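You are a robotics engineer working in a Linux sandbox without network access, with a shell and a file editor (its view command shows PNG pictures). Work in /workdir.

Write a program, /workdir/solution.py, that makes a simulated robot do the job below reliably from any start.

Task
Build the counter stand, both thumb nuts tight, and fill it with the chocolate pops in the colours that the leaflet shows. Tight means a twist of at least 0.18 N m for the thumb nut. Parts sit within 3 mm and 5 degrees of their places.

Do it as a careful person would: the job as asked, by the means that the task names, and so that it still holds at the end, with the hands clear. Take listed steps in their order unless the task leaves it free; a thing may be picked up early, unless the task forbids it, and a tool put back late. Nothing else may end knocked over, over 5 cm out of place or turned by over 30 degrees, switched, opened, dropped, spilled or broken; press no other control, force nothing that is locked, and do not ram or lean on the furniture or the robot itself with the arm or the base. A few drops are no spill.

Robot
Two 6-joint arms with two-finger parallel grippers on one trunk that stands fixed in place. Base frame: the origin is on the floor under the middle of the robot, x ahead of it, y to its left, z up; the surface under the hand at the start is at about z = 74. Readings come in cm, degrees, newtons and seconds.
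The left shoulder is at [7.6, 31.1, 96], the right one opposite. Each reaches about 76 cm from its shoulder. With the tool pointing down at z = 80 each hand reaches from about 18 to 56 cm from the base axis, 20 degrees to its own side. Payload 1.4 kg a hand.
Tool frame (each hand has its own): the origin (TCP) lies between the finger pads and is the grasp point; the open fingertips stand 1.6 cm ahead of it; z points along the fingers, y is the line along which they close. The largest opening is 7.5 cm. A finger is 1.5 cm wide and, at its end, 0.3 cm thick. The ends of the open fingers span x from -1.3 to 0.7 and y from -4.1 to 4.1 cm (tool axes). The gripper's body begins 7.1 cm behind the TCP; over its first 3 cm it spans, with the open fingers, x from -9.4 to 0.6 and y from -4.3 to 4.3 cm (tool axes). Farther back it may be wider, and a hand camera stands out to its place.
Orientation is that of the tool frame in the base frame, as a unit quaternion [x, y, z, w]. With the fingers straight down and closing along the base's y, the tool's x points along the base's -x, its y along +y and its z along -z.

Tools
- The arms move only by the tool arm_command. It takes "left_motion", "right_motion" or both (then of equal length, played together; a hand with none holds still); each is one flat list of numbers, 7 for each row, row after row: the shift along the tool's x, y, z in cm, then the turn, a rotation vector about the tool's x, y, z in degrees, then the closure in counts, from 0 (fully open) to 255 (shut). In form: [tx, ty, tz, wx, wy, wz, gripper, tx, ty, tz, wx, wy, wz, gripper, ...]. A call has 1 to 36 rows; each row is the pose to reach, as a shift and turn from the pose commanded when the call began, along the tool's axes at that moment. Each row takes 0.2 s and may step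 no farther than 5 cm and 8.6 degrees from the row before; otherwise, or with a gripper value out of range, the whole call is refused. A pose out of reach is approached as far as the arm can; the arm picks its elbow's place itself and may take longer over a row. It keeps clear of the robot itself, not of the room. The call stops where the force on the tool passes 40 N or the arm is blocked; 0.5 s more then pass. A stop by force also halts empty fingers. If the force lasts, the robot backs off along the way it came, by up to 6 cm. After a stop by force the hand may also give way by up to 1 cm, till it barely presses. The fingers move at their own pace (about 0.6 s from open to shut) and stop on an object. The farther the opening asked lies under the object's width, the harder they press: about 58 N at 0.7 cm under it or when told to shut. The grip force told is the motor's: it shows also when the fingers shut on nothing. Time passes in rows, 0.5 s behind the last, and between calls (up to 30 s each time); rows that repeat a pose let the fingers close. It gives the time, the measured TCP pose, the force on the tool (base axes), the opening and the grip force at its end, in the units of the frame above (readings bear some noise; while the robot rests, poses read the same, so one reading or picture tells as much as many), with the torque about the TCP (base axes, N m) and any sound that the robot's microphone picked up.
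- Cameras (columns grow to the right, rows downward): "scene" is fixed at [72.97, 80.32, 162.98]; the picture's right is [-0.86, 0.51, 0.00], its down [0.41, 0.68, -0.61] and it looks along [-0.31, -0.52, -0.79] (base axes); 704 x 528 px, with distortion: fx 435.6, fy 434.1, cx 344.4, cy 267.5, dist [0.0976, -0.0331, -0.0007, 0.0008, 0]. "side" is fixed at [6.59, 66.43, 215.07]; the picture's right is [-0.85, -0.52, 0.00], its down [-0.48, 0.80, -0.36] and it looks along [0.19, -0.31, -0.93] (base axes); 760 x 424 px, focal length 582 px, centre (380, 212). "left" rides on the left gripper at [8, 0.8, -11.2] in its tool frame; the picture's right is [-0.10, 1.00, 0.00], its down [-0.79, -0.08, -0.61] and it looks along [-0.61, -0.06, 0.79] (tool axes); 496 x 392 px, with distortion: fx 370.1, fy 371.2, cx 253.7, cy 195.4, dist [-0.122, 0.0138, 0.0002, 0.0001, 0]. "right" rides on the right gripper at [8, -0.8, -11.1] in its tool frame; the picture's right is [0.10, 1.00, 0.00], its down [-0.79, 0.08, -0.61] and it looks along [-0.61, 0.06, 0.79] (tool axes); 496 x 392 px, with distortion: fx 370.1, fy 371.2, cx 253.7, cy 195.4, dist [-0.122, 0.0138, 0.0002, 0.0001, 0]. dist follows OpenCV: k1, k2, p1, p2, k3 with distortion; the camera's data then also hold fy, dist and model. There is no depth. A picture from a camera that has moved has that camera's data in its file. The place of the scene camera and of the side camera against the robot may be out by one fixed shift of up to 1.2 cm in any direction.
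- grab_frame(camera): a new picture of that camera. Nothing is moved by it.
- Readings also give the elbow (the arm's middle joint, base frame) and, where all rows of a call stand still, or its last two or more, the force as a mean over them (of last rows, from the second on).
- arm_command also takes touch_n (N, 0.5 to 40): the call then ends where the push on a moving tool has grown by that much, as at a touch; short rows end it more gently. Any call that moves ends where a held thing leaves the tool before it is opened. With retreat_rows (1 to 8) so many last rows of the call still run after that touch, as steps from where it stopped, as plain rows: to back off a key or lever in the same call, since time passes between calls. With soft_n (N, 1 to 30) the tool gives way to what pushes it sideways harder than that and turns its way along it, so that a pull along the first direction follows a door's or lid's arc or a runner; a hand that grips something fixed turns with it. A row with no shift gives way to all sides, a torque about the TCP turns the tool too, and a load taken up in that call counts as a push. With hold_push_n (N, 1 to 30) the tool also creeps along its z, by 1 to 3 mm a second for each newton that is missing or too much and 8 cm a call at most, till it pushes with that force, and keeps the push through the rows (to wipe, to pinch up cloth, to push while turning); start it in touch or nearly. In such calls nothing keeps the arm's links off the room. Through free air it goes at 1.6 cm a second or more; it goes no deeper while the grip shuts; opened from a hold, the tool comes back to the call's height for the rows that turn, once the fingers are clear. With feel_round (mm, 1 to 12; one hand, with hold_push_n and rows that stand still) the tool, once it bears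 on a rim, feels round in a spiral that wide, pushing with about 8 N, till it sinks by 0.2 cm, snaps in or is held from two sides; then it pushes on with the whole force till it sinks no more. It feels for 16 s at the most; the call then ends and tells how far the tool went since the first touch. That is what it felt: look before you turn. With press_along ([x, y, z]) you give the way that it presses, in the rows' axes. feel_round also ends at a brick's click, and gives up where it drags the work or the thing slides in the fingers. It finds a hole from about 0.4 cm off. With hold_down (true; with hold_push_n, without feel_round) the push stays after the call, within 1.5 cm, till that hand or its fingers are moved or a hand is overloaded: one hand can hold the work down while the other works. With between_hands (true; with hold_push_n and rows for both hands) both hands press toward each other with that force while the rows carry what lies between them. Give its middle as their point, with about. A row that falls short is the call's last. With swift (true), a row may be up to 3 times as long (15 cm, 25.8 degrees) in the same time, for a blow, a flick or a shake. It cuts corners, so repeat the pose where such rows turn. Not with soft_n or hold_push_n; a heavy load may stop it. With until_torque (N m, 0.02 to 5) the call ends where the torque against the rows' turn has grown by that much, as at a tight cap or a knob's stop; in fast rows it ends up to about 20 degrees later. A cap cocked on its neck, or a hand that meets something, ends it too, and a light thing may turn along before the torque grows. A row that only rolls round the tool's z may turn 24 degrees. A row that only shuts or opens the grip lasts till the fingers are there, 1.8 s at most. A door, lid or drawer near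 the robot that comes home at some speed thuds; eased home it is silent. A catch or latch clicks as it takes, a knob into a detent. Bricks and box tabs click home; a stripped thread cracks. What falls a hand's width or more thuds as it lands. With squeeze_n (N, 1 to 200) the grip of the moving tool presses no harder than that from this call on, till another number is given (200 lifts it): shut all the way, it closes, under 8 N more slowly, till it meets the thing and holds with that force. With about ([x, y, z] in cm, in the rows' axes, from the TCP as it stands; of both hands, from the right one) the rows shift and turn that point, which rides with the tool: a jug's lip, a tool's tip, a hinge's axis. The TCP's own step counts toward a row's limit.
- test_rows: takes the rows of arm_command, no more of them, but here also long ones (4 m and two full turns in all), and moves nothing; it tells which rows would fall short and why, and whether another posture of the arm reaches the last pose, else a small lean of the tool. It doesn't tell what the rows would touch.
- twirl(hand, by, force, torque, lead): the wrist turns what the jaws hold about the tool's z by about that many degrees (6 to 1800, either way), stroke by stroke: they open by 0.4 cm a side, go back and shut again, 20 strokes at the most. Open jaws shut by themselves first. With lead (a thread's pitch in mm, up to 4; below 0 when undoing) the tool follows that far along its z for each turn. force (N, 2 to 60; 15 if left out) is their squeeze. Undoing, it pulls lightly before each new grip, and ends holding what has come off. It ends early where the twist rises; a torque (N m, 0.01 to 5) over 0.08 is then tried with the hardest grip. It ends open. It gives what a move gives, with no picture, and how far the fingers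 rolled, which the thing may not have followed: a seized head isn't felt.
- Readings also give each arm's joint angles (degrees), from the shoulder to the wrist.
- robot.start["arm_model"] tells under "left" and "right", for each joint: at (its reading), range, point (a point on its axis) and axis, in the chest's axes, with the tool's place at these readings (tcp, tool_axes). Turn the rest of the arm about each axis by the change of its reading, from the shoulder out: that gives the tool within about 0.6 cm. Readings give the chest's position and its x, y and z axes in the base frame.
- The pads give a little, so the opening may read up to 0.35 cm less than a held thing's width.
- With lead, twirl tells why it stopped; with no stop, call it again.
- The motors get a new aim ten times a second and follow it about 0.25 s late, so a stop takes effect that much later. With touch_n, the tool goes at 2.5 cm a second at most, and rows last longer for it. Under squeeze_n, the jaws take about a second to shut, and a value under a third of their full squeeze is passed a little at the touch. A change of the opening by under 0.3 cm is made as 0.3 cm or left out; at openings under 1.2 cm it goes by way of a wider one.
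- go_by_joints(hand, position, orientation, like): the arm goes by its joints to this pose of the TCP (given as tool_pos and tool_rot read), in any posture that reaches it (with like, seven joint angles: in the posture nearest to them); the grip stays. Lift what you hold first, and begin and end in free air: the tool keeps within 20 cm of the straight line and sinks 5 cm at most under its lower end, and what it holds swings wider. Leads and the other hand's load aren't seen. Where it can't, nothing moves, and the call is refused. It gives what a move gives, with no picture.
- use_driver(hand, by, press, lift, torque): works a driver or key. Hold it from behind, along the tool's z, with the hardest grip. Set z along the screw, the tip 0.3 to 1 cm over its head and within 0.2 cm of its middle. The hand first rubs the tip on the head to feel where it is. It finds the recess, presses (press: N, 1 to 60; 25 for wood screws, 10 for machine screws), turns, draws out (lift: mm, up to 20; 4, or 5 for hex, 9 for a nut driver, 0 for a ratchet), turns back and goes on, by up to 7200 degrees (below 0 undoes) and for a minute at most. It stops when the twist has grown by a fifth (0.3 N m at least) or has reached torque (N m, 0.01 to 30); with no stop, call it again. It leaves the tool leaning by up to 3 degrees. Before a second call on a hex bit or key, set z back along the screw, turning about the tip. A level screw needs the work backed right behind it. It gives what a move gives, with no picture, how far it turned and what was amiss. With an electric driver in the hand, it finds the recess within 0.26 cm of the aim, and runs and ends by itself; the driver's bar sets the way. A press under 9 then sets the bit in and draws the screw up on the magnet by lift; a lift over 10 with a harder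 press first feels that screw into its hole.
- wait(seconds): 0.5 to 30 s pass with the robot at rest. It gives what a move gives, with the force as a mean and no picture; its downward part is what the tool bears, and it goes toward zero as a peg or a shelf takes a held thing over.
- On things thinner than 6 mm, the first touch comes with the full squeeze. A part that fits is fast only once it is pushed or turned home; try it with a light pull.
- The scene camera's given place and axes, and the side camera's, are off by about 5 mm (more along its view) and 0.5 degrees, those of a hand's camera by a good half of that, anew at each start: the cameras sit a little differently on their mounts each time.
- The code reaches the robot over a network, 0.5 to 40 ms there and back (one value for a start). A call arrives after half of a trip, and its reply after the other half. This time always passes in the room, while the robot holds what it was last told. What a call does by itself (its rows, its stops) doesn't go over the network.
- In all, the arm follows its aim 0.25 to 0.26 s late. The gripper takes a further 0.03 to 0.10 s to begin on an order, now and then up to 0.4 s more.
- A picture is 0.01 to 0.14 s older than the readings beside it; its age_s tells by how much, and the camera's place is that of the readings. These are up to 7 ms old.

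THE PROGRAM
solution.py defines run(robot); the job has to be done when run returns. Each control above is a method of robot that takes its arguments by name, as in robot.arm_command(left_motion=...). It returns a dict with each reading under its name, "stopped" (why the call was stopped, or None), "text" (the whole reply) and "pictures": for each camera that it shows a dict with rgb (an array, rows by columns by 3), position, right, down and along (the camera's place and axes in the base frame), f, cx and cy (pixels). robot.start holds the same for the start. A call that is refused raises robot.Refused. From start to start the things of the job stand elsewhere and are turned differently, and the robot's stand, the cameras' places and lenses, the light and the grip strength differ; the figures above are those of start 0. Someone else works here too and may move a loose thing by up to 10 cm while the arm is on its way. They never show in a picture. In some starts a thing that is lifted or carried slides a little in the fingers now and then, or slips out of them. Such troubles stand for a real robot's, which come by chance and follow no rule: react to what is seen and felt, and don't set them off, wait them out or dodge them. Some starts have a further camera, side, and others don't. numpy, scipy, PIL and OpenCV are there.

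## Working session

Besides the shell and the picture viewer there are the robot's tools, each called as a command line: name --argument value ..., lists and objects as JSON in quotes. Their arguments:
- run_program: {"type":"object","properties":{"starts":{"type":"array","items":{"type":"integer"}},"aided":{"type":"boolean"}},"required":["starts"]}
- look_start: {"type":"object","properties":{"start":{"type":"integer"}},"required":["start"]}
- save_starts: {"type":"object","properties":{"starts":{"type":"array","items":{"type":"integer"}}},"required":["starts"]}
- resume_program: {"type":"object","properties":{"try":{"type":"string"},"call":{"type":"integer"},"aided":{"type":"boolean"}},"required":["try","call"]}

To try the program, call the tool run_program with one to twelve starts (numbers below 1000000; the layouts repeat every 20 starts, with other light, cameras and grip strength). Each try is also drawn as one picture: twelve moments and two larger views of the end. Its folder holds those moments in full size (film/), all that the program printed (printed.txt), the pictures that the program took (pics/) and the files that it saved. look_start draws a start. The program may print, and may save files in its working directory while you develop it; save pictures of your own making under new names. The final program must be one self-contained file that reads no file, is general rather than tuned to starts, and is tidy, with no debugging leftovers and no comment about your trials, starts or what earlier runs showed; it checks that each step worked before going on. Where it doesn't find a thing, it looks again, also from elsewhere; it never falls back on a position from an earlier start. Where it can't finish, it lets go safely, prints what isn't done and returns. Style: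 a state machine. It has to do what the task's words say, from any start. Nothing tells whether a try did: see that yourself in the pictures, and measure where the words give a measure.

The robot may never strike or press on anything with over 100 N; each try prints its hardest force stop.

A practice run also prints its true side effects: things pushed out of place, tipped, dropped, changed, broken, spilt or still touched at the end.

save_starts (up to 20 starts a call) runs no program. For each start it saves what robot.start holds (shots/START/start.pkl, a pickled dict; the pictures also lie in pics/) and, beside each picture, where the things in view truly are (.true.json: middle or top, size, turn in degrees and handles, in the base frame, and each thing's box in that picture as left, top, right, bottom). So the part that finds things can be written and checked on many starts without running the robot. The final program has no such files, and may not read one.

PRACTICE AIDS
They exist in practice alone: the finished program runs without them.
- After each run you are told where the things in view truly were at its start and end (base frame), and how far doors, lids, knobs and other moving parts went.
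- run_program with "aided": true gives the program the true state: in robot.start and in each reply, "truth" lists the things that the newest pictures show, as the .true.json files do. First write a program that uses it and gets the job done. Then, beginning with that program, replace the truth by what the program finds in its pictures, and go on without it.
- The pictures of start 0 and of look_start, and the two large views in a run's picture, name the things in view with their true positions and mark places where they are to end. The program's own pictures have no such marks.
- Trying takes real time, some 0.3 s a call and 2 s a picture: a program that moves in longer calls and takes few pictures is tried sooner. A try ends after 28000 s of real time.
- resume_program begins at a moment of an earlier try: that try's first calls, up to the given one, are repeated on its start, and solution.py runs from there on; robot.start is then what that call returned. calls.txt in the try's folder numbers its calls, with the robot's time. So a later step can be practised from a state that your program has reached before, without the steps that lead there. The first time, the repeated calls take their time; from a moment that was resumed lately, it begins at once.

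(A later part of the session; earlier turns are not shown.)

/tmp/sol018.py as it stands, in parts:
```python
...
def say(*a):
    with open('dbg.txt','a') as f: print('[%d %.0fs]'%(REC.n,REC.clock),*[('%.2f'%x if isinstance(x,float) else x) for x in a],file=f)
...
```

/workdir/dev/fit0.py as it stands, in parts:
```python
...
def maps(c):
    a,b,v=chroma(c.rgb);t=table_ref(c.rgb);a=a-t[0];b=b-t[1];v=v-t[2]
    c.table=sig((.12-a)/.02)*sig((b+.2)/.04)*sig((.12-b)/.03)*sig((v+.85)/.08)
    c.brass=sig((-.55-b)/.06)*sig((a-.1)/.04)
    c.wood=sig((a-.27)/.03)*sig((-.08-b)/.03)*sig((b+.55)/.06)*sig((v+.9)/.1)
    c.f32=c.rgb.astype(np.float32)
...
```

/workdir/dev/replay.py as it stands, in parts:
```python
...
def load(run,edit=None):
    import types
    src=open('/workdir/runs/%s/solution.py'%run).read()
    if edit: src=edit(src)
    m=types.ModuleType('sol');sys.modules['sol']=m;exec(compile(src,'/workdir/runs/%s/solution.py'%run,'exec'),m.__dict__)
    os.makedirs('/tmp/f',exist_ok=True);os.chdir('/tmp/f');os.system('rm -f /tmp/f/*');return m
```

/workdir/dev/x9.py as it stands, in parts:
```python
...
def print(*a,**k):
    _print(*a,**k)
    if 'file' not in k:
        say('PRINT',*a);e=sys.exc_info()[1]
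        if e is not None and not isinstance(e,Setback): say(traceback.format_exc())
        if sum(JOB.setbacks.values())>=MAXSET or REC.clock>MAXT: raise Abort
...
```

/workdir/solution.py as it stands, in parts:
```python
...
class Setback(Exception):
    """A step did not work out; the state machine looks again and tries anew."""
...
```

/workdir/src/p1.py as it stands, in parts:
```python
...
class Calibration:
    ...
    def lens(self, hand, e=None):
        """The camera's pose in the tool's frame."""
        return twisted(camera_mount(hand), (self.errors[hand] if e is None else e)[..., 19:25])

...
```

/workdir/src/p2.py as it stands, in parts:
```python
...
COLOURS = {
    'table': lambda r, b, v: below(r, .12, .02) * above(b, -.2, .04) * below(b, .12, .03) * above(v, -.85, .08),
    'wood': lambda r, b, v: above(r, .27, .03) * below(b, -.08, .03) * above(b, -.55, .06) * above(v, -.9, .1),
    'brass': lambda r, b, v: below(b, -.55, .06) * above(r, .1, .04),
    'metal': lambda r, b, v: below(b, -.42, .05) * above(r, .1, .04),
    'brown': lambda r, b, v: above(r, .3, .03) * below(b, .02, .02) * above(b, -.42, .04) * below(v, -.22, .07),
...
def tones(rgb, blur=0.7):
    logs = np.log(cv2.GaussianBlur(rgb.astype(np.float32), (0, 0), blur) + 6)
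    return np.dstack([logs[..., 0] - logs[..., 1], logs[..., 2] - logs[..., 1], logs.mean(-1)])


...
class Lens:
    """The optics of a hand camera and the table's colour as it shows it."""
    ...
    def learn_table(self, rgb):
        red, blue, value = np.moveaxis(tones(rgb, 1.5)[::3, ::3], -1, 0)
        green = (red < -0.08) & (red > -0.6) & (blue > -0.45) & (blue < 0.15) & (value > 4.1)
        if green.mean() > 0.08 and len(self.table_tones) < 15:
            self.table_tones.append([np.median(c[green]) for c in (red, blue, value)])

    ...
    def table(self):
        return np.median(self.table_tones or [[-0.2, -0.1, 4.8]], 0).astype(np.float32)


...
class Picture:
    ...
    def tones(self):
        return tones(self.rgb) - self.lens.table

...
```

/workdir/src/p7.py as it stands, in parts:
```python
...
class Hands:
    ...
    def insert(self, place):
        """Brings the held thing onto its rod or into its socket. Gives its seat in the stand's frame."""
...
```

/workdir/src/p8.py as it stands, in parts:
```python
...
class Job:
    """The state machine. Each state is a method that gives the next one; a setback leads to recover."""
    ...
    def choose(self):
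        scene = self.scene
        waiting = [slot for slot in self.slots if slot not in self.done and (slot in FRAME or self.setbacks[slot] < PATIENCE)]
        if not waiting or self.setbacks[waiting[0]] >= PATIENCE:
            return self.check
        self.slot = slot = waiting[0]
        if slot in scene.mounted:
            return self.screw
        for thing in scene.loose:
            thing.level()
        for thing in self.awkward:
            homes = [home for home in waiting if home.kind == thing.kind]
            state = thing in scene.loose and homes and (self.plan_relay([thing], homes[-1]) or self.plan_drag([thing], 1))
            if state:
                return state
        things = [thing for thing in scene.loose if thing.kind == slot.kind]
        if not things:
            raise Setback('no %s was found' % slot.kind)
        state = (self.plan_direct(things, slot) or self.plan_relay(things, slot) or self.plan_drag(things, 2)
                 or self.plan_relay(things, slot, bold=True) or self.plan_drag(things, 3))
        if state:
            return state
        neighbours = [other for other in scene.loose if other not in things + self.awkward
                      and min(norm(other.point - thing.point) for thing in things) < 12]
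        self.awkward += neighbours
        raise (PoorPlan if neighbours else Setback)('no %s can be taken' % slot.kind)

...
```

View /tmp/v326.png

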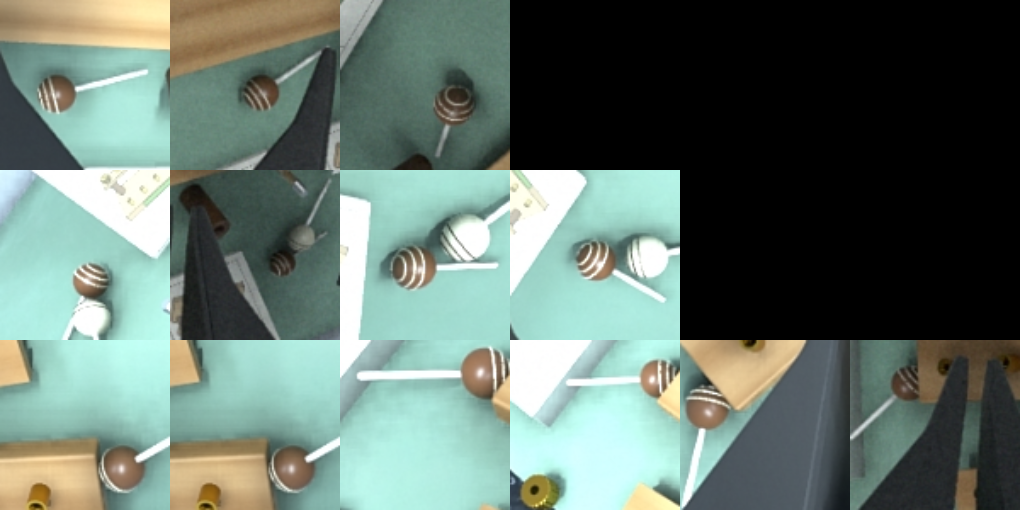

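```bash
cd /workdir; sed -n 108,175p src/p2.py | cut -c1-170; sed -n 222,292p src/p3.py | cut -c1-170
```

```text
def below(x, limit, width):
    return above(-x, -limit, width)


# How much a pixel looks like each material, from its redness, blueness and brightness: the logs
# of red over green, of blue over green and of the mean, each less that of the green table.
COLOURS = {
    'table': lambda r, b, v: below(r, .12, .02) * above(b, -.2, .04) * below(b, .12, .03) * above(v, -.85, .08),
    'wood': lambda r, b, v: above(r, .27, .03) * below(b, -.08, .03) * above(b, -.55, .06) * above(v, -.9, .1),
    'brass': lambda r, b, v: below(b, -.55, .06) * above(r, .1, .04),
    'metal': lambda r, b, v: below(b, -.42, .05) * above(r, .1, .04),
    'brown': lambda r, b, v: above(r, .3, .03) * below(b, .02, .02) * above(b, -.42, .04) * below(v, -.22, .07),
    'milk': lambda r, b, v: above(r, .27, .02) * above(b + .75 * r, .13, .015) * below(b, .04, .015),
    'ruby': lambda r, b, v: above(r, .3, .03) * above(b, .06, .015),
    'white': lambda r, b, v: above(r, .115, .015) * below(r, .3, .015) * above(b, -.13, .02) * below(b, .055, .01)
    * above(v, -.6, .1),
    'pale': lambda r, b, v: above(r, .1, .02) * below(r, .29, .02) * above(b, -.02, .02) * above(v, -.4, .08),
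    'stick': lambda r, b, v: above(r, .09, .02) * below(r, .3, .02) * above(b, -.04, .02) * below(b, .16, .015)
    * above(v, -.7, .08),
    'steel': lambda r, b, v: above(r, .11, .015) * below(r, .28, .02) * above(b, .03, .015) * below(b, .17, .015),
    'dark': lambda r, b, v: above(r, .08, .03) * below(r, .33, .03) * above(b, -.08, .03) * below(v, -.35, .08),
}
COLOURS['paper'] = lambda *c: np.maximum(COLOURS['white'](*c), COLOURS['pale'](*c))
COLOURS['gleam'] = lambda r, b, v: above(r, .22, .03) * below(b, -.05, .03)
COLOURS['ink'] = lambda r, b, v: above(r, .3, .03) * below(b, -.1, .03)
COLOURS['plain'] = lambda *c: COLOURS['wood'](*c) + COLOURS['table'](*c)


def tones(rgb, blur=0.7):
    logs = np.log(cv2.GaussianBlur(rgb.astype(np.float32), (0, 0), blur) + 6)
    return np.dstack([logs[..., 0] - logs[..., 1], logs[..., 2] - logs[..., 1], logs.mean(-1)])


def sample(image, uv, outside=0):
    """The image at the given pixel places, of any shape."""
    places = np.asarray(uv, np.float32).reshape(-1, 2)
    padded = np.resize(places, (len(places) // 1024 + 1, 1024, 2))
    values = cv2.remap(image, padded, None, cv2.INTER_LINEAR, borderValue=outside)
    return values.reshape((-1,) + image.shape[2:])[:len(places)].reshape(uv.shape[:-1] + image.shape[2:])


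class Lens:
    """The optics of a hand camera and the table's colour as it shows it."""

    def __init__(self, data):
        self.focal = np.array([data['f'], data.get('fy', data['f'])])
        self.centre = np.array([data['cx'], data['cy']])
        self.distortion = np.array(data.get('dist', np.zeros(5)), float)
        self.size = np.array(data['rgb'].shape[1::-1])
        self.table_tones = []

    def project(self, local):
        n = np.clip(local[..., :2] / np.maximum(local[..., 2:], 0.5), -1.3, 1.3)
        x, y, r = n[..., 0], n[..., 1], (n * n).sum(-1)
        k1, k2, p1, p2, k3 = self.distortion
        skew = vec(2 * p1 * x * y + p2 * (r + 2 * x * x), p1 * (r + 2 * y * y) + 2 * p2 * x * y)
        return (n * (1 + r * (k1 + r * (k2 + r * k3)))[..., None] + skew) * self.focal + self.centre

    def rays(self, uv):
        n = (np.asarray(uv, float) - self.centre) / self.focal
        for _ in range(6):
            n = n + (uv - self.project(vec(n[..., 0], n[..., 1], 1))) / self.focal
        return unit(vec(n[..., 0], n[..., 1], 1))

    def learn_table(self, rgb):
        red, blue, value = np.moveaxis(tones(rgb, 1.5)[::3, ::3], -1, 0)
        green = (red < -0.08) & (red > -0.6) & (blue > -0.45) & (blue < 0.15) & (value > 4.1)
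        if green.mean() > 0.08 and len(self.table_tones) < 15:


# For each small kind: its radius, and the heights at which its middle is looked for.
SMALL = {'pillar': (1.2, (1.5, 2.8, 4.1)), 'nut': (1.4, (1.5, 2.8, 9.6)),
         **{flavour: (BALL, (1.5, 2.8, 4.1, 6.0, 8.2, 9.6)) for flavour in FLAVOURS}}
LOOKALIKES = ('pillar', 'milk')


def blobs(pictures, view):
    """Round patches in the colours of the small kinds, as kind and point, the best borne out first."""
    found = []
    for height in SMALL['milk'][1]:
        kinds = [kind for kind in SMALL if height in SMALL[kind][1]]
        colours, seen = view.lay(pictures, lambda p: np.dstack([p.colour(SHAPES[k][0].colour) for k in kinds]), height)
        for kind, colour in zip(kinds, np.moveaxis(colours, -1, 0)):
            disc = view.stencil(lambda x, y: np.hypot(x, y) < SMALL[kind][0] - 0.2, 4)
            ring = view.stencil(lambda x, y: np.abs(np.hypot(x, y) - SMALL[kind][0] - 1.2) < 0.5, 4)
            score = cv2.filter2D(np.ascontiguousarray(colour), -1, disc / disc.sum() - ring / ring.sum())
            peaks = (score > 0.22) & (score == ndimage.maximum_filter(score, int(2.4 / view.step) | 1))
            ranks = score[peaks] * np.minimum(seen[peaks], 4) ** 0.5 * (1 if height == BALL else 0.7)
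            found += [(rank, kind, point) for rank, point in zip(ranks, view.points(height)[peaks])]
    return [blob[1:] for blob in sorted(found, key=lambda blob: -blob[0])]


def floor_under(point, solids):
    """The height of whatever lies under a point."""
    heights = np.arange(TABLE, point[2], 0.1)
    return heights[distance(vec(*point[:2], heights), solids) < 0].max(initial=TABLE)


def first_guesses(kind, point, floor):
    """Poses that a small thing about a point may have, with their doubt and a handicap."""
    if kind in FLAVOURS:
        return [(pose(p=point), spread([0.01] * 3, [0.8, 0.8, 0.25 if point[2] < TABLE + 2 else 0.7]), 0)]
    radius, half = ROUND[kind]
    return [(flat(*point[:2], 0, floor + half), spread([0.3, 0.3, 0.01], [0.8, 0.8, 0.25]), 0)] + [
        (along([*point[:2], floor + radius], heading(yaw)), spread([1, 1, 15], [0.8, 0.8, 0.25]), 0.12)
        for yaw in range(105, 270, 30)]


def identify(pictures, kinds, point, floor):
    """The thing of one of the kinds that best suits the pictures about a point."""
    options = [(handicap, kind, T, doubt) for kind in kinds for T, doubt, handicap in first_guesses(kind, point, floor)]
    best = Thing(None, None, -1)
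    for handicap, kind, T, doubt in sorted(options, key=lambda option: option[0]):
        if not handicap or best.merit < 0.5:
            fit = fit_thing(pictures, SHAPES[kind][:1], T, doubt, 12)
            best = max(best, Thing(kind, fit.pose, likeness(pictures, kind, fit) - handicap), key=lambda thing: thing.merit)
    return best


def before_page(eye, point, leaflet):
    """Whether a point, seen from the eye, has the leaflet's drawings behind it."""
    a, b = apply(inv(leaflet @ PAGE), [eye, point])
    _, y, z = a + (b - a) * a[0] / (a[0] - b[0])
    return a[0] < b[0] and abs(y) < 20.5 and 1 < z < 30


def spot(pictures, view, solids, leaflet):
    """The small things that the pictures show, apart from the solids and from what is drawn on the leaflet."""
    things, bodies = [], []
    for kind, point in blobs(pictures, view):
        if distance(point, solids + bodies) < 0.5:
            continue
        showing = [p for p in nearest_views(pictures, point, 8) if in_sight(p.eye[None], point[None], solids, 0).all()
                   and in_sight(np.array([p.eye, 2 * point - p.eye]), point[None], bodies, 0.3).all()][:5]
        telling = [p for p in showing if not before_page(p.eye, point, leaflet)]
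        ball = Piece(np.zeros((1, 3)), 1.2, SHAPES[kind][0].colour, None, 0.3)
        if not telling or np.mean([filling(p, ball, pose(p=point)) for p in telling]) < 0.3:
            continue
        floor = floor_under(point, solids)
```

```bash
cd /workdir; sed -n 175,215p src/p2.py | cut -c1-150; sed -n 292,312p src/p3.py | cut -c1-160; cat > dev/w326.py <<'E'
import sys,json,glob,cv2,numpy as np
sys.path.insert(0,'/workdir');import solution as S
d='/workdir/runs/040_start326/pics/';F=sorted(glob.glob(d+'*.json'),key=lambda f:int(f.split('/')[-1].split('_')[0]));lens={}
F=[f for f in F if('left' in f or 'right' in f) and int(f.split('/')[-1].split('_')[0])<=110]
for f in F:
    h='left' if 'left' in f else 'right';c=json.load(open(f));c['rgb']=cv2.imread(f[:-4]+'png')[...,::-1].copy();lens.setdefault(h,S.Lens(c)).learn_table(c['rgb'])
print({h:(np.median(l.table_tones,0).round(2),np.std(l.table_tones,0).round(2)) for h,l in lens.items()})
for P in([62.6,31.6,75.5],[75.3,54.7,75.5],[38.4,46.5,75.5]):
  for f in F:
    h='left' if 'left' in f else 'right';c=json.load(open(f));v=np.array(P)-c['position'];z=v@c['along'];u=np.array([v@c['right'],v@c['down']])/z*c['f']+[c['cx'],c['cy']]
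    if z>5 and 50<u[0]<446 and 50<u[1]<260:
        x,y=u.astype(int);rgb=cv2.imread(f[:-4]+'png')[...,::-1].copy();T=(S.tones(rgb)-np.median(lens[h].table_tones,0))[y-45:y+45,x-45:x+45];r,b,w=np.moveaxis(T,-1,0)
        m=(r>.27)&(b>-.2)&(b<.2);sc=S.COLOURS['milk'](r,b,w)
        if m.sum()>30: print(P[0],f.split('/')[-1][:-5],'z %.0f'%z,'px',m.sum(),'of %.0f'%(np.pi*(1.5*370/z)**2),'r,b,v',np.median(T[m],0).round(2),'milk %.2f'%sc[m].mean(),'ruby %.2f'%S.COLOURS['ruby'](r,b,w)[m].mean())
E
python3 dev/w326.py
```

```text
        if green.mean() > 0.08 and len(self.table_tones) < 15:
            self.table_tones.append([np.median(c[green]) for c in (red, blue, value)])

    @property
    def table(self):
        return np.median(self.table_tones or [[-0.2, -0.1, 4.8]], 0).astype(np.float32)


@lru_cache(maxsize=32)
def open_view(lens, hand, gap):
    """The pixels that a hand's own gripper leaves free."""
    free = np.ones(lens.size[::-1], np.uint8)
    rail = grid([-9.4, 0.6], [-4.5, 4.5], [-10.1, -6.6])
    for corners in finger_corners(1, gap) + finger_corners(-1, gap) + [rail]:
        uv = lens.project(apply(inv(camera_mount(hand)), corners))
        cv2.fillConvexPoly(free, cv2.convexHull(uv.astype(np.int32)), 0)
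    return cv2.erode(free, np.ones((15, 15), np.uint8), borderValue=1).astype(np.float32)


class Picture:
    """A picture of a hand camera, with the camera's pose and the doubt about that pose."""

    def __init__(self, rgb, lens, hand, q, gap, camera, doubt):
        self.rgb, self.lens, self.hand, self.q, self.gap = rgb, lens, hand, q, gap
        self.camera, self.doubt, self.maps = camera, doubt, {}
        self.free = open_view(lens, hand, round(gap, 1))
        self.blockers, self.on_stand = np.zeros((0, 4)), None

    @property
    def eye(self):
        return self.camera[:3, 3]

    @property
    @lru_cache(maxsize=8)
    def tones(self):
        return tones(self.rgb) - self.lens.table

    @cached_property
    def clear(self):
        """The pixels that are covered neither by the own gripper nor by the other arm."""
        width, height = self.lens.size
        floor = floor_under(point, solids)
        thing = identify(showing, LOOKALIKES if kind in LOOKALIKES else [kind], point, floor)
        if thing.merit > 0.3 and distance(thing.point, solids + bodies) > 0.6:
            if thing.kind in FLAVOURS:
                thing.pose, thing.whole = fit_pop(nearest_views(pictures, thing.point) or showing, thing.kind, thing.point)
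            if thing.kind in LOOKALIKES and not thing.whole:
                pillar = identify(showing, ['pillar'], point, floor)
                thing = pillar if pillar.merit > max(0.7 * thing.merit, 0.3) else thing
            if distance(thing.point, bodies) > 0:
                things.append(thing)
                bodies += thing.solids[:1]
    return things


def bare_spots(pictures, view):
    """Points of the table that lie bare, and well back from its edges and from where the view ends."""
    table, seen = view.lay(pictures, lambda p: p.colour('table'), 0)
    room = ndimage.distance_transform_edt(np.pad((table[..., 0] > 0.45) & (seen > 0.1), 1))[1:-1, 1:-1] * view.step
    spots = view.points(0)[::3, ::3][room[::3, ::3] > 2.5]
    edges = ConvexHull(spots[:, :2]).equations
    return spots[(spots[:, :2] @ edges[:, :2].T + edges[:, 2]).max(1) < -3.5]
{'left': (array([-0.23, -0.03,  5.12], dtype=float32), array([0.05, 0.03, 0.11], dtype=float32)), 'right': (array([-0.25, -0.08,  4.73], dtype=float32), array([0.02, 0.01, 0.06], dtype=float32))}
62.6 012_left z 52 px 256 of 355 r,b,v [ 0.31 -0.14 -0.2 ] milk 0.37 ruby 0.00
62.6 036_right z 58 px 334 of 292 r,b,v [ 0.35 -0.14 -0.02] milk 0.54 ruby 0.00
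62.6 076_right z 50 px 366 of 392 r,b,v [ 0.37 -0.09 -0.33] milk 0.79 ruby 0.00
75.3 025_left z 57 px 156 of 295 r,b,v [ 0.32 -0.12 -0.14] milk 0.48 ruby 0.00
75.3 036_right z 77 px 409 of 162 r,b,v [ 0.35 -0.08 -0.89] milk 0.71 ruby 0.00
75.3 083_left z 47 px 255 of 437 r,b,v [ 0.32 -0.13 -0.24] milk 0.44 ruby 0.00
75.3 090_left z 52 px 216 of 354 r,b,v [ 0.32 -0.12 -0.17] milk 0.46 ruby 0.00
38.4 000_left z 41 px 292 of 578 r,b,v [ 0.4  -0.15 -0.33] milk 0.72 ruby 0.00
38.4 003_left z 41 px 292 of 578 r,b,v [ 0.4  -0.15 -0.4 ] milk 0.72 ruby 0.00
38.4 016_left z 38 px 285 of 670 r,b,v [ 0.38 -0.14 -0.2 ] milk 0.70 ruby 0.00
38.4 020_left z 52 px 193 of 364 r,b,v [ 0.35 -0.13 -0.08] milk 0.55 ruby 0.00
38.4 029_left z 45 px 365 of 481 r,b,v [ 0.35 -0.14 -0.24] milk 0.52 ruby 0.00
38.4 040_right z 57 px 625 of 300 r,b,v [ 0.38 -0.12 -0.5 ] milk 0.68 ruby 0.00
38.4 044_right z 50 px 390 of 390 r,b,v [ 0.38 -0.14 -0.28] milk 0.60 ruby 0.00
38.4 047_right z 47 px 465 of 434 r,b,v [ 0.38 -0.13 -0.34] milk 0.65 ruby 0.00
38.4 051_right z 50 px 416 of 391 r,b,v [ 0.37 -0.12 -0.22] milk 0.63 ruby 0.00
38.4 054_right z 53 px 397 of 342 r,b,v [ 0.36 -0.13 -0.29] milk 0.57 ruby 0.00
38.4 108_left z 28 px 40 of 1254 r,b,v [ 0.32 -0.17 -0.3 ] milk 0.09 ruby 0.00
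```

```bash
cd /workdir; grep -n "def colour" -A9 src/p2.py; grep -n "lenses\|Lens(" src/p*.py | cut -c1-150; sed -n '/def recover/,/def check/p' src/p8.py
```

```text
220:    def colour(self, name):
221-        if name not in self.maps:
222-            self.maps[name] = (200 * COLOURS[name](*np.moveaxis(self.tones, -1, 0)) + 0.5).astype(np.uint8)
223-        return self.maps[name] * np.float32(1 / 200)
224-
225-    def thin_lines(self, flavour):
226-        """How much each pixel looks like a ring on a ball of this flavour."""
227-        sign = -1 if flavour == 'white' else 1
228-        if sign not in self.maps:
229-            green = sign * np.log(cv2.GaussianBlur(self.rgb[..., 1].astype(np.float32), (0, 0), 0.6) + 6)
src/p4.py:179:        self.lenses, self.rested = {}, True
src/p4.py:366:        lens = self.lenses.setdefault(hand, Lens(data))
src/p6.py:101:        lens, local = self.rig.lenses[hand], apply(inv(cameras), points)
    def recover(self):
        """Draws back, finds the stand again, and goes on with what is held or looks over the table anew."""
        scene, hands = self.scene, self.hands
        hands.free()
        if not self.slots and len(scene.calibration.sights) < 12:
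            return self.start
        idle = [hand for hand in HANDS if not len(self.rig.load[hand])]
        for hand in idle:
            hands.set_fingers(hand, SHUT)
        if hands.hold:
            self.rig.park(hands.hold.hand, scene.solids())
        scene.calibration.new_place(4)
        scene.find_stand(idle)
        if hands.hold:
            return self.put_aside if self.resting or self.setbacks[self.slot] % 2 == 0 else self.put
        if self.slot in scene.mounted and self.slot not in self.done:
            self.confirm(self.slot, scene.mounted[self.slot].pose, [])
            if self.slot.kind != 'nut':
                self.done.add(self.slot)
            return self.choose
        return self.survey

    def check(self):
```

```bash
cd /workdir; python3 - <<'E'
def sub(f,a,b):
    s=open(f).read();assert s.count(a)==1,(f,a);open(f,'w').write(s.replace(a,b))
sub('src/p2.py',"""        self.table_tones = []

""","""        self.table_tones, self.milk_leeway = [], 0

    def admit_paler_milk(self):
        \"\"\"Widens the colour of milk chocolate by a step, for a camera that may wash it out.\"\"\"
        self.milk_leeway = min(self.milk_leeway + 0.035, 0.07)

""")
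sub('src/p2.py',"""            self.maps[name] = (200 * COLOURS[name](*np.moveaxis(self.tones, -1, 0)) + 0.5).astype(np.uint8)
""","""            red, blue, value = np.moveaxis(self.tones, -1, 0)
            leeway = self.lens.milk_leeway if name == 'milk' else 0
            self.maps[name] = (200 * COLOURS[name](red + leeway, blue, value) + 0.5).astype(np.uint8)
""")
sub('src/p8.py',"""        if not things:
            raise Setback('no %s was found' % slot.kind)
""","""        if not things:
            if slot.kind == 'milk':
                for lens in self.rig.lenses.values():
                    lens.admit_paler_milk()
            raise Setback('no %s was found' % slot.kind)
""")
E
cat > dev/x19.py <<'E'
MAXT=760
_f=Job.survey
def _survey(j):
    r=_f(j);say('LEEWAY',[l.milk_leeway for l in j.rig.lenses.values()],[l.table.round(2).tolist() for l in j.rig.lenses.values()])
    if len(j.slots)>3:
        j.slots=[s._replace(kind='milk') for s in j.slots if s.x<0][:3]
    j.awkward=[t for t in j.awkward if t.kind=='milk'];return r
Job.survey=_survey;Job.check=lambda j:j.finish
E
grep -n "^Slot" src/p*.py; dev/build.sh; cp solution.py dev/solution_milk.py; (cd dev; python3 lint.py 130 | tail -3); dev/build.sh dbg x9 x19
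```

```text
src/p8.py:6:Slot = namedtuple('Slot', 'kind x y z entry')
2594 solution.py
2595 lines; over 130 : 0 max 130
2738 solution.py
```

run_program --starts '[326]' --aided true

```text
start 326: the program ran to its end; ended at 593 s after 396 calls; force stops 0; side effects: none; picture: runs/041_start326/film.png
truly, at the start (base frame, cm): stand base middle [48.0, 29.3, 78.7], turned -90.0 degrees; stand shelf middle [34.9, 26.0, 76.6], turned -84.0 degrees; wooden pillar middle [58.9, 37.8, 76.5], turned 8.0 degrees; wooden pillar middle [45.6, -23.9, 76.5], turned -63.0 degrees; milk chocolate pop middle [59.7, 30.8, 74.9], turned 15.0 degrees; white chocolate pop middle [63.7, 1.2, 74.9], turned 7.0 degrees; ruby chocolate pop middle [62.5, 14.9, 74.9], turned -58.0 degrees; milk chocolate pop middle [40.8, 47.9, 76.2], turned -150.0 degrees; white chocolate pop middle [46.0, 73.3, 74.9], turned 9.0 degrees; ruby chocolate pop middle [38.6, -1.1, 74.9], turned -101.0 degrees; milk chocolate pop middle [72.4, 54.3, 74.9], turned 9.0 degrees; white chocolate pop middle [66.5, 53.9, 74.9], turned -140.0 degrees; ruby chocolate pop middle [48.3, -15.7, 74.9], turned -88.0 degrees; thumb nut middle [29.4, 48.7, 74.8], turned 9.0 degrees; thumb nut middle [47.5, 7.1, 74.8], turned -116.0 degrees; drying block middle [46.5, -7.5, 75.3], turned -90.0 degrees
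truly, at the end (base frame, cm): stand base middle [48.0, 29.3, 78.7], turned -90.0 degrees; stand shelf middle [34.9, 26.0, 76.6], turned -84.0 degrees; wooden pillar middle [58.9, 37.8, 76.5], turned 8.0 degrees; wooden pillar middle [45.6, -23.9, 76.5], turned -63.0 degrees; milk chocolate pop middle [44.0, 18.3, 80.7], turned -5.0 degrees; white chocolate pop middle [63.7, 1.2, 74.9], turned 7.0 degrees; ruby chocolate pop middle [62.5, 14.9, 74.9], turned -58.0 degrees; milk chocolate pop middle [43.7, 39.8, 80.7], turned -100.0 degrees; white chocolate pop middle [46.0, 73.3, 74.9], turned 9.0 degrees; ruby chocolate pop middle [38.6, -1.1, 74.9], turned -101.0 degrees; milk chocolate pop middle [43.8, 23.7, 80.7], turned 62.0 degrees; white chocolate pop middle [64.7, 53.8, 74.9], turned -141.0 degrees; ruby chocolate pop middle [48.3, -15.7, 74.9], turned -88.0 degrees; thumb nut middle [29.4, 48.7, 74.8], turned 9.0 degrees; thumb nut middle [47.5, 7.1, 74.8], turned -116.0 degrees; drying block middle [46.5, 57.5, 75.3], turned -90.0 degrees
The stand is built and filled.
```

```bash
cd /workdir; cp dev/solution_034.py solution.py; grep -h "STOCK\|LEEWAY\|PRINT\|PLAN\|SEEN" runs/041_start326/dbg.txt | sed -E "s/\('(white|ruby|nut|shelf)', \[[^]]*\], [0-9.]+\),? ?//g" | cut -c1-260
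```

```text
[117 179s] STOCK [('milk', [41.3, 45.6, 75.8], 0.45), ('milk', [59.2, 27.9, 75.5], 0.34), ('milk', [72.0, 51.4, 75.5], 0.36), ('pillar', [57.7, 37.6, 76.6], 0.58), ('pillar', [44.4, -24.2, 76.8], 0.54)] 1445 ['milk'] ppsnnrrwmwmmwr
[117 179s] LEEWAY [0, 0] [[-0.25, -0.029999999329447746, 5.119999885559082], [-0.25, -0.07000000029802322, 4.769999980926514]]
[117 179s] PLAN drag milk [71.98 51.36 75.5 ] [-5.71 -1.85  0.7 ] tilt 54
[209 329s] STOCK [('milk', [59.2, 28.0, 75.3], 0.33), ('milk', [68.7, 50.8, 75.7], 0.37), ('milk', [41.3, 45.7, 75.6], 0.39), ('pillar', [44.5, -24.2, 76.6], 0.72), ('pillar', [57.6, 37.7, 76.5], 0.61)] 1434 [] mmm
[209 329s] LEEWAY [0, 0] [[-0.25, -0.029999999329447746, 5.119999885559082], [-0.25, -0.07000000029802322, 4.769999980926514]]
[209 329s] PLAN milk [59.19 27.96 75.5 ] left 34.23  w 3.00 tilt 42 48
[259 397s] SEEN milk [ 0.06 -0.21  0.13] tilt 2.4 0.70 True TRUE (array([ -4. , -11. ,   6.7]), 2, -5.0)
[259 397s] PLAN milk [41.35 45.72 75.5 ] left 26.19  w 3.00 tilt 36 72
[310 465s] SEEN milk [-0.26 -0.39  0.06] tilt 3.5 0.69 True TRUE (array([-4.3, 10.6,  6.7]), 4, -100.0)
[310 465s] PLAN milk [68.72 50.82 75.5 ] left 44.10 relay w 3.00 tilt 45 20
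[342 514s] PLAN milk [59.76 19.17 75.5 ] left 35.56  w 3.00 tilt 52 31
[392 581s] SEEN milk [-0.17 -0.37  0.06] tilt 2.0 0.74 True TRUE (array([-4.2, -5.6,  6.7]), 3, 62.0)
[396 593s] PRINT The stand is built and filled.
```

```bash
cd /workdir; sed -n '/def picture(self/,/return/p' src/p4.py; sed -n 47,88p src/p6.py; ls runs/041_start326/s0*; python3 -c "
import json;print(list(json.load(open('runs/040_start326/pics/012_left.json'))))"; grep -n "def q(\|def read_pose" -A3 src/p4.py; head -8 dev/lib.py; awk 'NR>=100 && NR<=135' runs/040_start326/calls.txt | cut -c1-40 | tr '\n' ';' | cut -c1-900
```

```text
    def picture(self, hand):
        self.rest()
        data = self.robot.grab_frame(camera=hand)['pictures'][hand]
        lens = self.lenses.setdefault(hand, Lens(data))
        lens.learn_table(data['rgb'])
        q, model = self.q(hand), self.calibration
        picture = Picture(data['rgb'], lens, hand, q, self.gap(hand), model.camera(hand, q), model.camera_doubt(hand, q))
        arm = self.spheres(OTHER[hand], load=NO_LOAD)
        local = apply(inv(picture.camera), arm[:, :3])
        picture.blockers = arm[(np.abs(local[:, :2]) < [0.9, 0.72] * local[:, 2:] + 1.5 * arm[:, 3:] + 1).all(1)]
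        return picture
    def look(self, hand, held=None, roughly=False):
        picture = self.rig.picture(hand)
        if self.calibration.places:
            self.register(picture, held, roughly)
        return picture

    def register(self, picture, held=None, roughly=False):
        """Fits a picture to the stand, which also improves the calibration.

        For work at the stand, held lists what is in the hands; a small part of the stand will do then.
        """
        stand, camera, doubt, free = self.stand, picture.camera, picture.doubt, picture.free
        sigma = np.sqrt(np.diag(doubt))
        reach = 3 + 14 * norm(sigma[:3]) + 28 * norm(sigma[3:])
        unsure = roughly and reach > 22
        if unsure:
            picture.camera = aim_at_stand(picture, self.stand_shape, stand)
        picture.free = picture.apart_from([thing for thing in self.built if thing.kind != 'shelf'] + (held or []))
        seen, weight, agree = fit_camera(picture, self.stand_shape, stand, min(reach, 22))
        picture.free, count, share = free, agree.sum(), agree.sum() / max(len(agree), 1)
        if unsure:
            ends = picture.sees(apply(stand, grid([-5, 0, 5], [-16, 16], [1]))).reshape(3, 2).any(0).all()
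            good = ends and count >= 50 and share > 0.6
        else:
            good = count >= 50 and share > 0.45 or held is not None and share > 0.35 and count >= max(4 / share ** 3, 12)
        if not good:
            picture.camera, picture.doubt = camera, doubt
            return False
        picture.on_stand = inv(stand) @ picture.camera
        self.calibration.add_sight(picture.hand, picture.q, seen, weight)
        picture.camera = self.stand @ picture.on_stand
        return True

    def update(self, pictures):
        """Brings the cameras of pictures in line with the latest calibration."""
        for p in pictures:
            if p.on_stand is None:
                p.camera, p.doubt = self.calibration.camera(p.hand, p.q), self.calibration.camera_doubt(p.hand, p.q)
            else:
                p.camera = self.stand @ p.on_stand
        return pictures

runs/041_start326/s0045.pkl
runs/041_start326/s0117.pkl
runs/041_start326/s0131.pkl
runs/041_start326/s0209.pkl
runs/041_start326/s0218.pkl
runs/041_start326/s0259.pkl
runs/041_start326/s0270.pkl
runs/041_start326/s0310.pkl
runs/041_start326/s0326.pkl
runs/041_start326/s0342.pkl
runs/041_start326/s0352.pkl
runs/041_start326/s0392.pkl
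['position', 'right', 'down', 'along', 'f', 'cx', 'cy', 'fy', 'dist', 'model', 'age_s']
181:    def read_pose(self, hand):
182-        return pose(Rotation.from_quat(self.reply[hand + '_tool_rot']).as_matrix(), self.reply[hand + '_tool_pos'])
183-
184:    def q(self, hand):
185-        return inverse(hand, self.read_pose(hand))[0]
186-
187-    def tool(self, hand):
import glob,os,sys,pickle
os.environ['OMP_NUM_THREADS']=os.environ['OPENBLAS_NUM_THREADS']='1'
for _f in sorted(glob.glob('/workdir/src/p[0-9].py')): exec(compile(open(_f).read(),_f,'exec'))
from mont import mont
import truth
np.set_printoptions(precision=2,suppress=True,linewidth=200)
cv2.setNumThreads(1)
def bgr(p,Z=1,g=.8):
100 145.4 s arm_command;101 146.4 s wait;102 146.5 s grab_frame;103 148.9 s arm_command;104 149.9 s wait;105 149.9 s grab_frame;106 153.5 s arm_command;107 154.5 s wait;108 154.5 s grab_frame;109 157.1 s arm_command;110 158.1 s wait;111 158.1 s grab_frame;112 171.4 s arm_command;113 172.4 s wait;114 172.5 s grab_frame;115 176.8 s arm_command;116 180.6 s arm_command;117 181.7 s wait;118 181.7 s grab_frame;119 185.6 s arm_command;120 189.6 s arm_command;121 190.7 s wait;122 190.7 s grab_frame;123 192.5 s arm_command;124 194.0 s arm_command;125 195.8 s arm_command;126 196.8 s wait;127 196.8 s grab_frame;128 199.8 s arm_command;129 202.2 s arm_command;130 203.3 s wait;131 203.3 s grab_frame;132 203.4 s grab_frame;133 204.6 s arm_command;134 205.8 s arm_command;135 206.7 s arm_command;
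```

```bash
cd /workdir && cmp solution.py dev/solution_034.py && echo same && wc solution.py && python -c "import ast;ast.parse(open('solution.py').read());print('parses')" && grep -nE "open\(|pickle|truth|\.save|imwrite|np\.load" solution.py | head; grep -niE "start [0-9]|trial|earlier run|debug" solution.py | head
```

```text
same
  2585  16661 134046 solution.py
parses
```

```bash
cd /workdir && sed -n 1,60p dev/end.py; ls runs | grep -E "^(034|040)"; ls runs/040_start331
```

```text
import sys,numpy as np
sys.path.insert(0,'/workdir');import solution as S
for l in open(sys.argv[1]):
    n,r=l.split(' ',1);T=[(a.split()[0],np.array(a.split()[1:],float)) for a in r.split(';')]
    b=T[0][1];P=[v for k,v in T if k=='P'];d=P[0][:2]-P[1][:2];a=np.arctan2(d[1],d[0])-np.pi/2
    if abs((np.degrees(a)-b[3]-90+180)%360-180)>90:a+=np.pi
    R=np.array([[np.cos(a),np.sin(a)],[-np.sin(a),np.cos(a)]]);L=[(k,R@(v[:2]-b[:2]),v[2]) for k,v in T[1:]]
    fr=max(np.hypot(p[0]-S.ROW_X,abs(p[1])-(0 if k=='S' else S.ROD_Y)) for k,p,z in L if k in 'SPN')
    pops=[(k,p,z) for k,p,z in L if k in 'mwr'];out=[];off=[]
    for row,x,top in((S.SHELF_ROW,S.ROW_X,True),(S.BASE_ROW,-S.ROW_X,False)):
        q=sorted([t for t in pops if (t[2]>84)==top],key=lambda t:-t[1][1]);out.append(''.join(t[0] for t in q))
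        off+=[np.hypot(t[1][0]-x,t[1][1]-y) for t,y in zip(q,sorted(row,reverse=True))]
    print(n,out,'frame off %.2f'%fr,'pop middle off',np.round(off,2))
034_start308
034_start309
034_start310
034_start311
034_start312
034_start313
034_start314
034_start315
034_start316
034_start317
034_start318
034_start319
040_start320
040_start321
040_start322
040_start323
040_start324
040_start325
040_start326
040_start327
040_start328
040_start329
040_start330
040_start331
calls.txt
film
film.png
pics
printed.txt
solution.py
```

```bash
cd /workdir && for d in runs/040_start*; do echo "== $d"; tail -n 3 $d/printed.txt | cut -c1-200; done
```

```text
== runs/040_start320
The stand is built and filled.
== runs/040_start321
put: stopped in row 5 (right hand): the held thing left the tool
The stand is built and filled.
== runs/040_start322
The stand is built and filled.
== runs/040_start323
The stand is built and filled.
== runs/040_start324
The stand is built and filled.
== runs/040_start325
The stand is built and filled.
== runs/040_start326
choose: no milk was found
choose: no milk was found
Not done: milk at y = +11 cm, milk at y = -5 cm
== runs/040_start327
The stand is built and filled.
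== runs/040_start328
The stand is built and filled.
== runs/040_start329
screw: the nut is not seen on its rod
screw: the nut is not seen on its rod
The stand is built and filled.
== runs/040_start330
The stand is built and filled.
== runs/040_start331
pick: the milk lies otherwise than planned for
The stand is built and filled.
```

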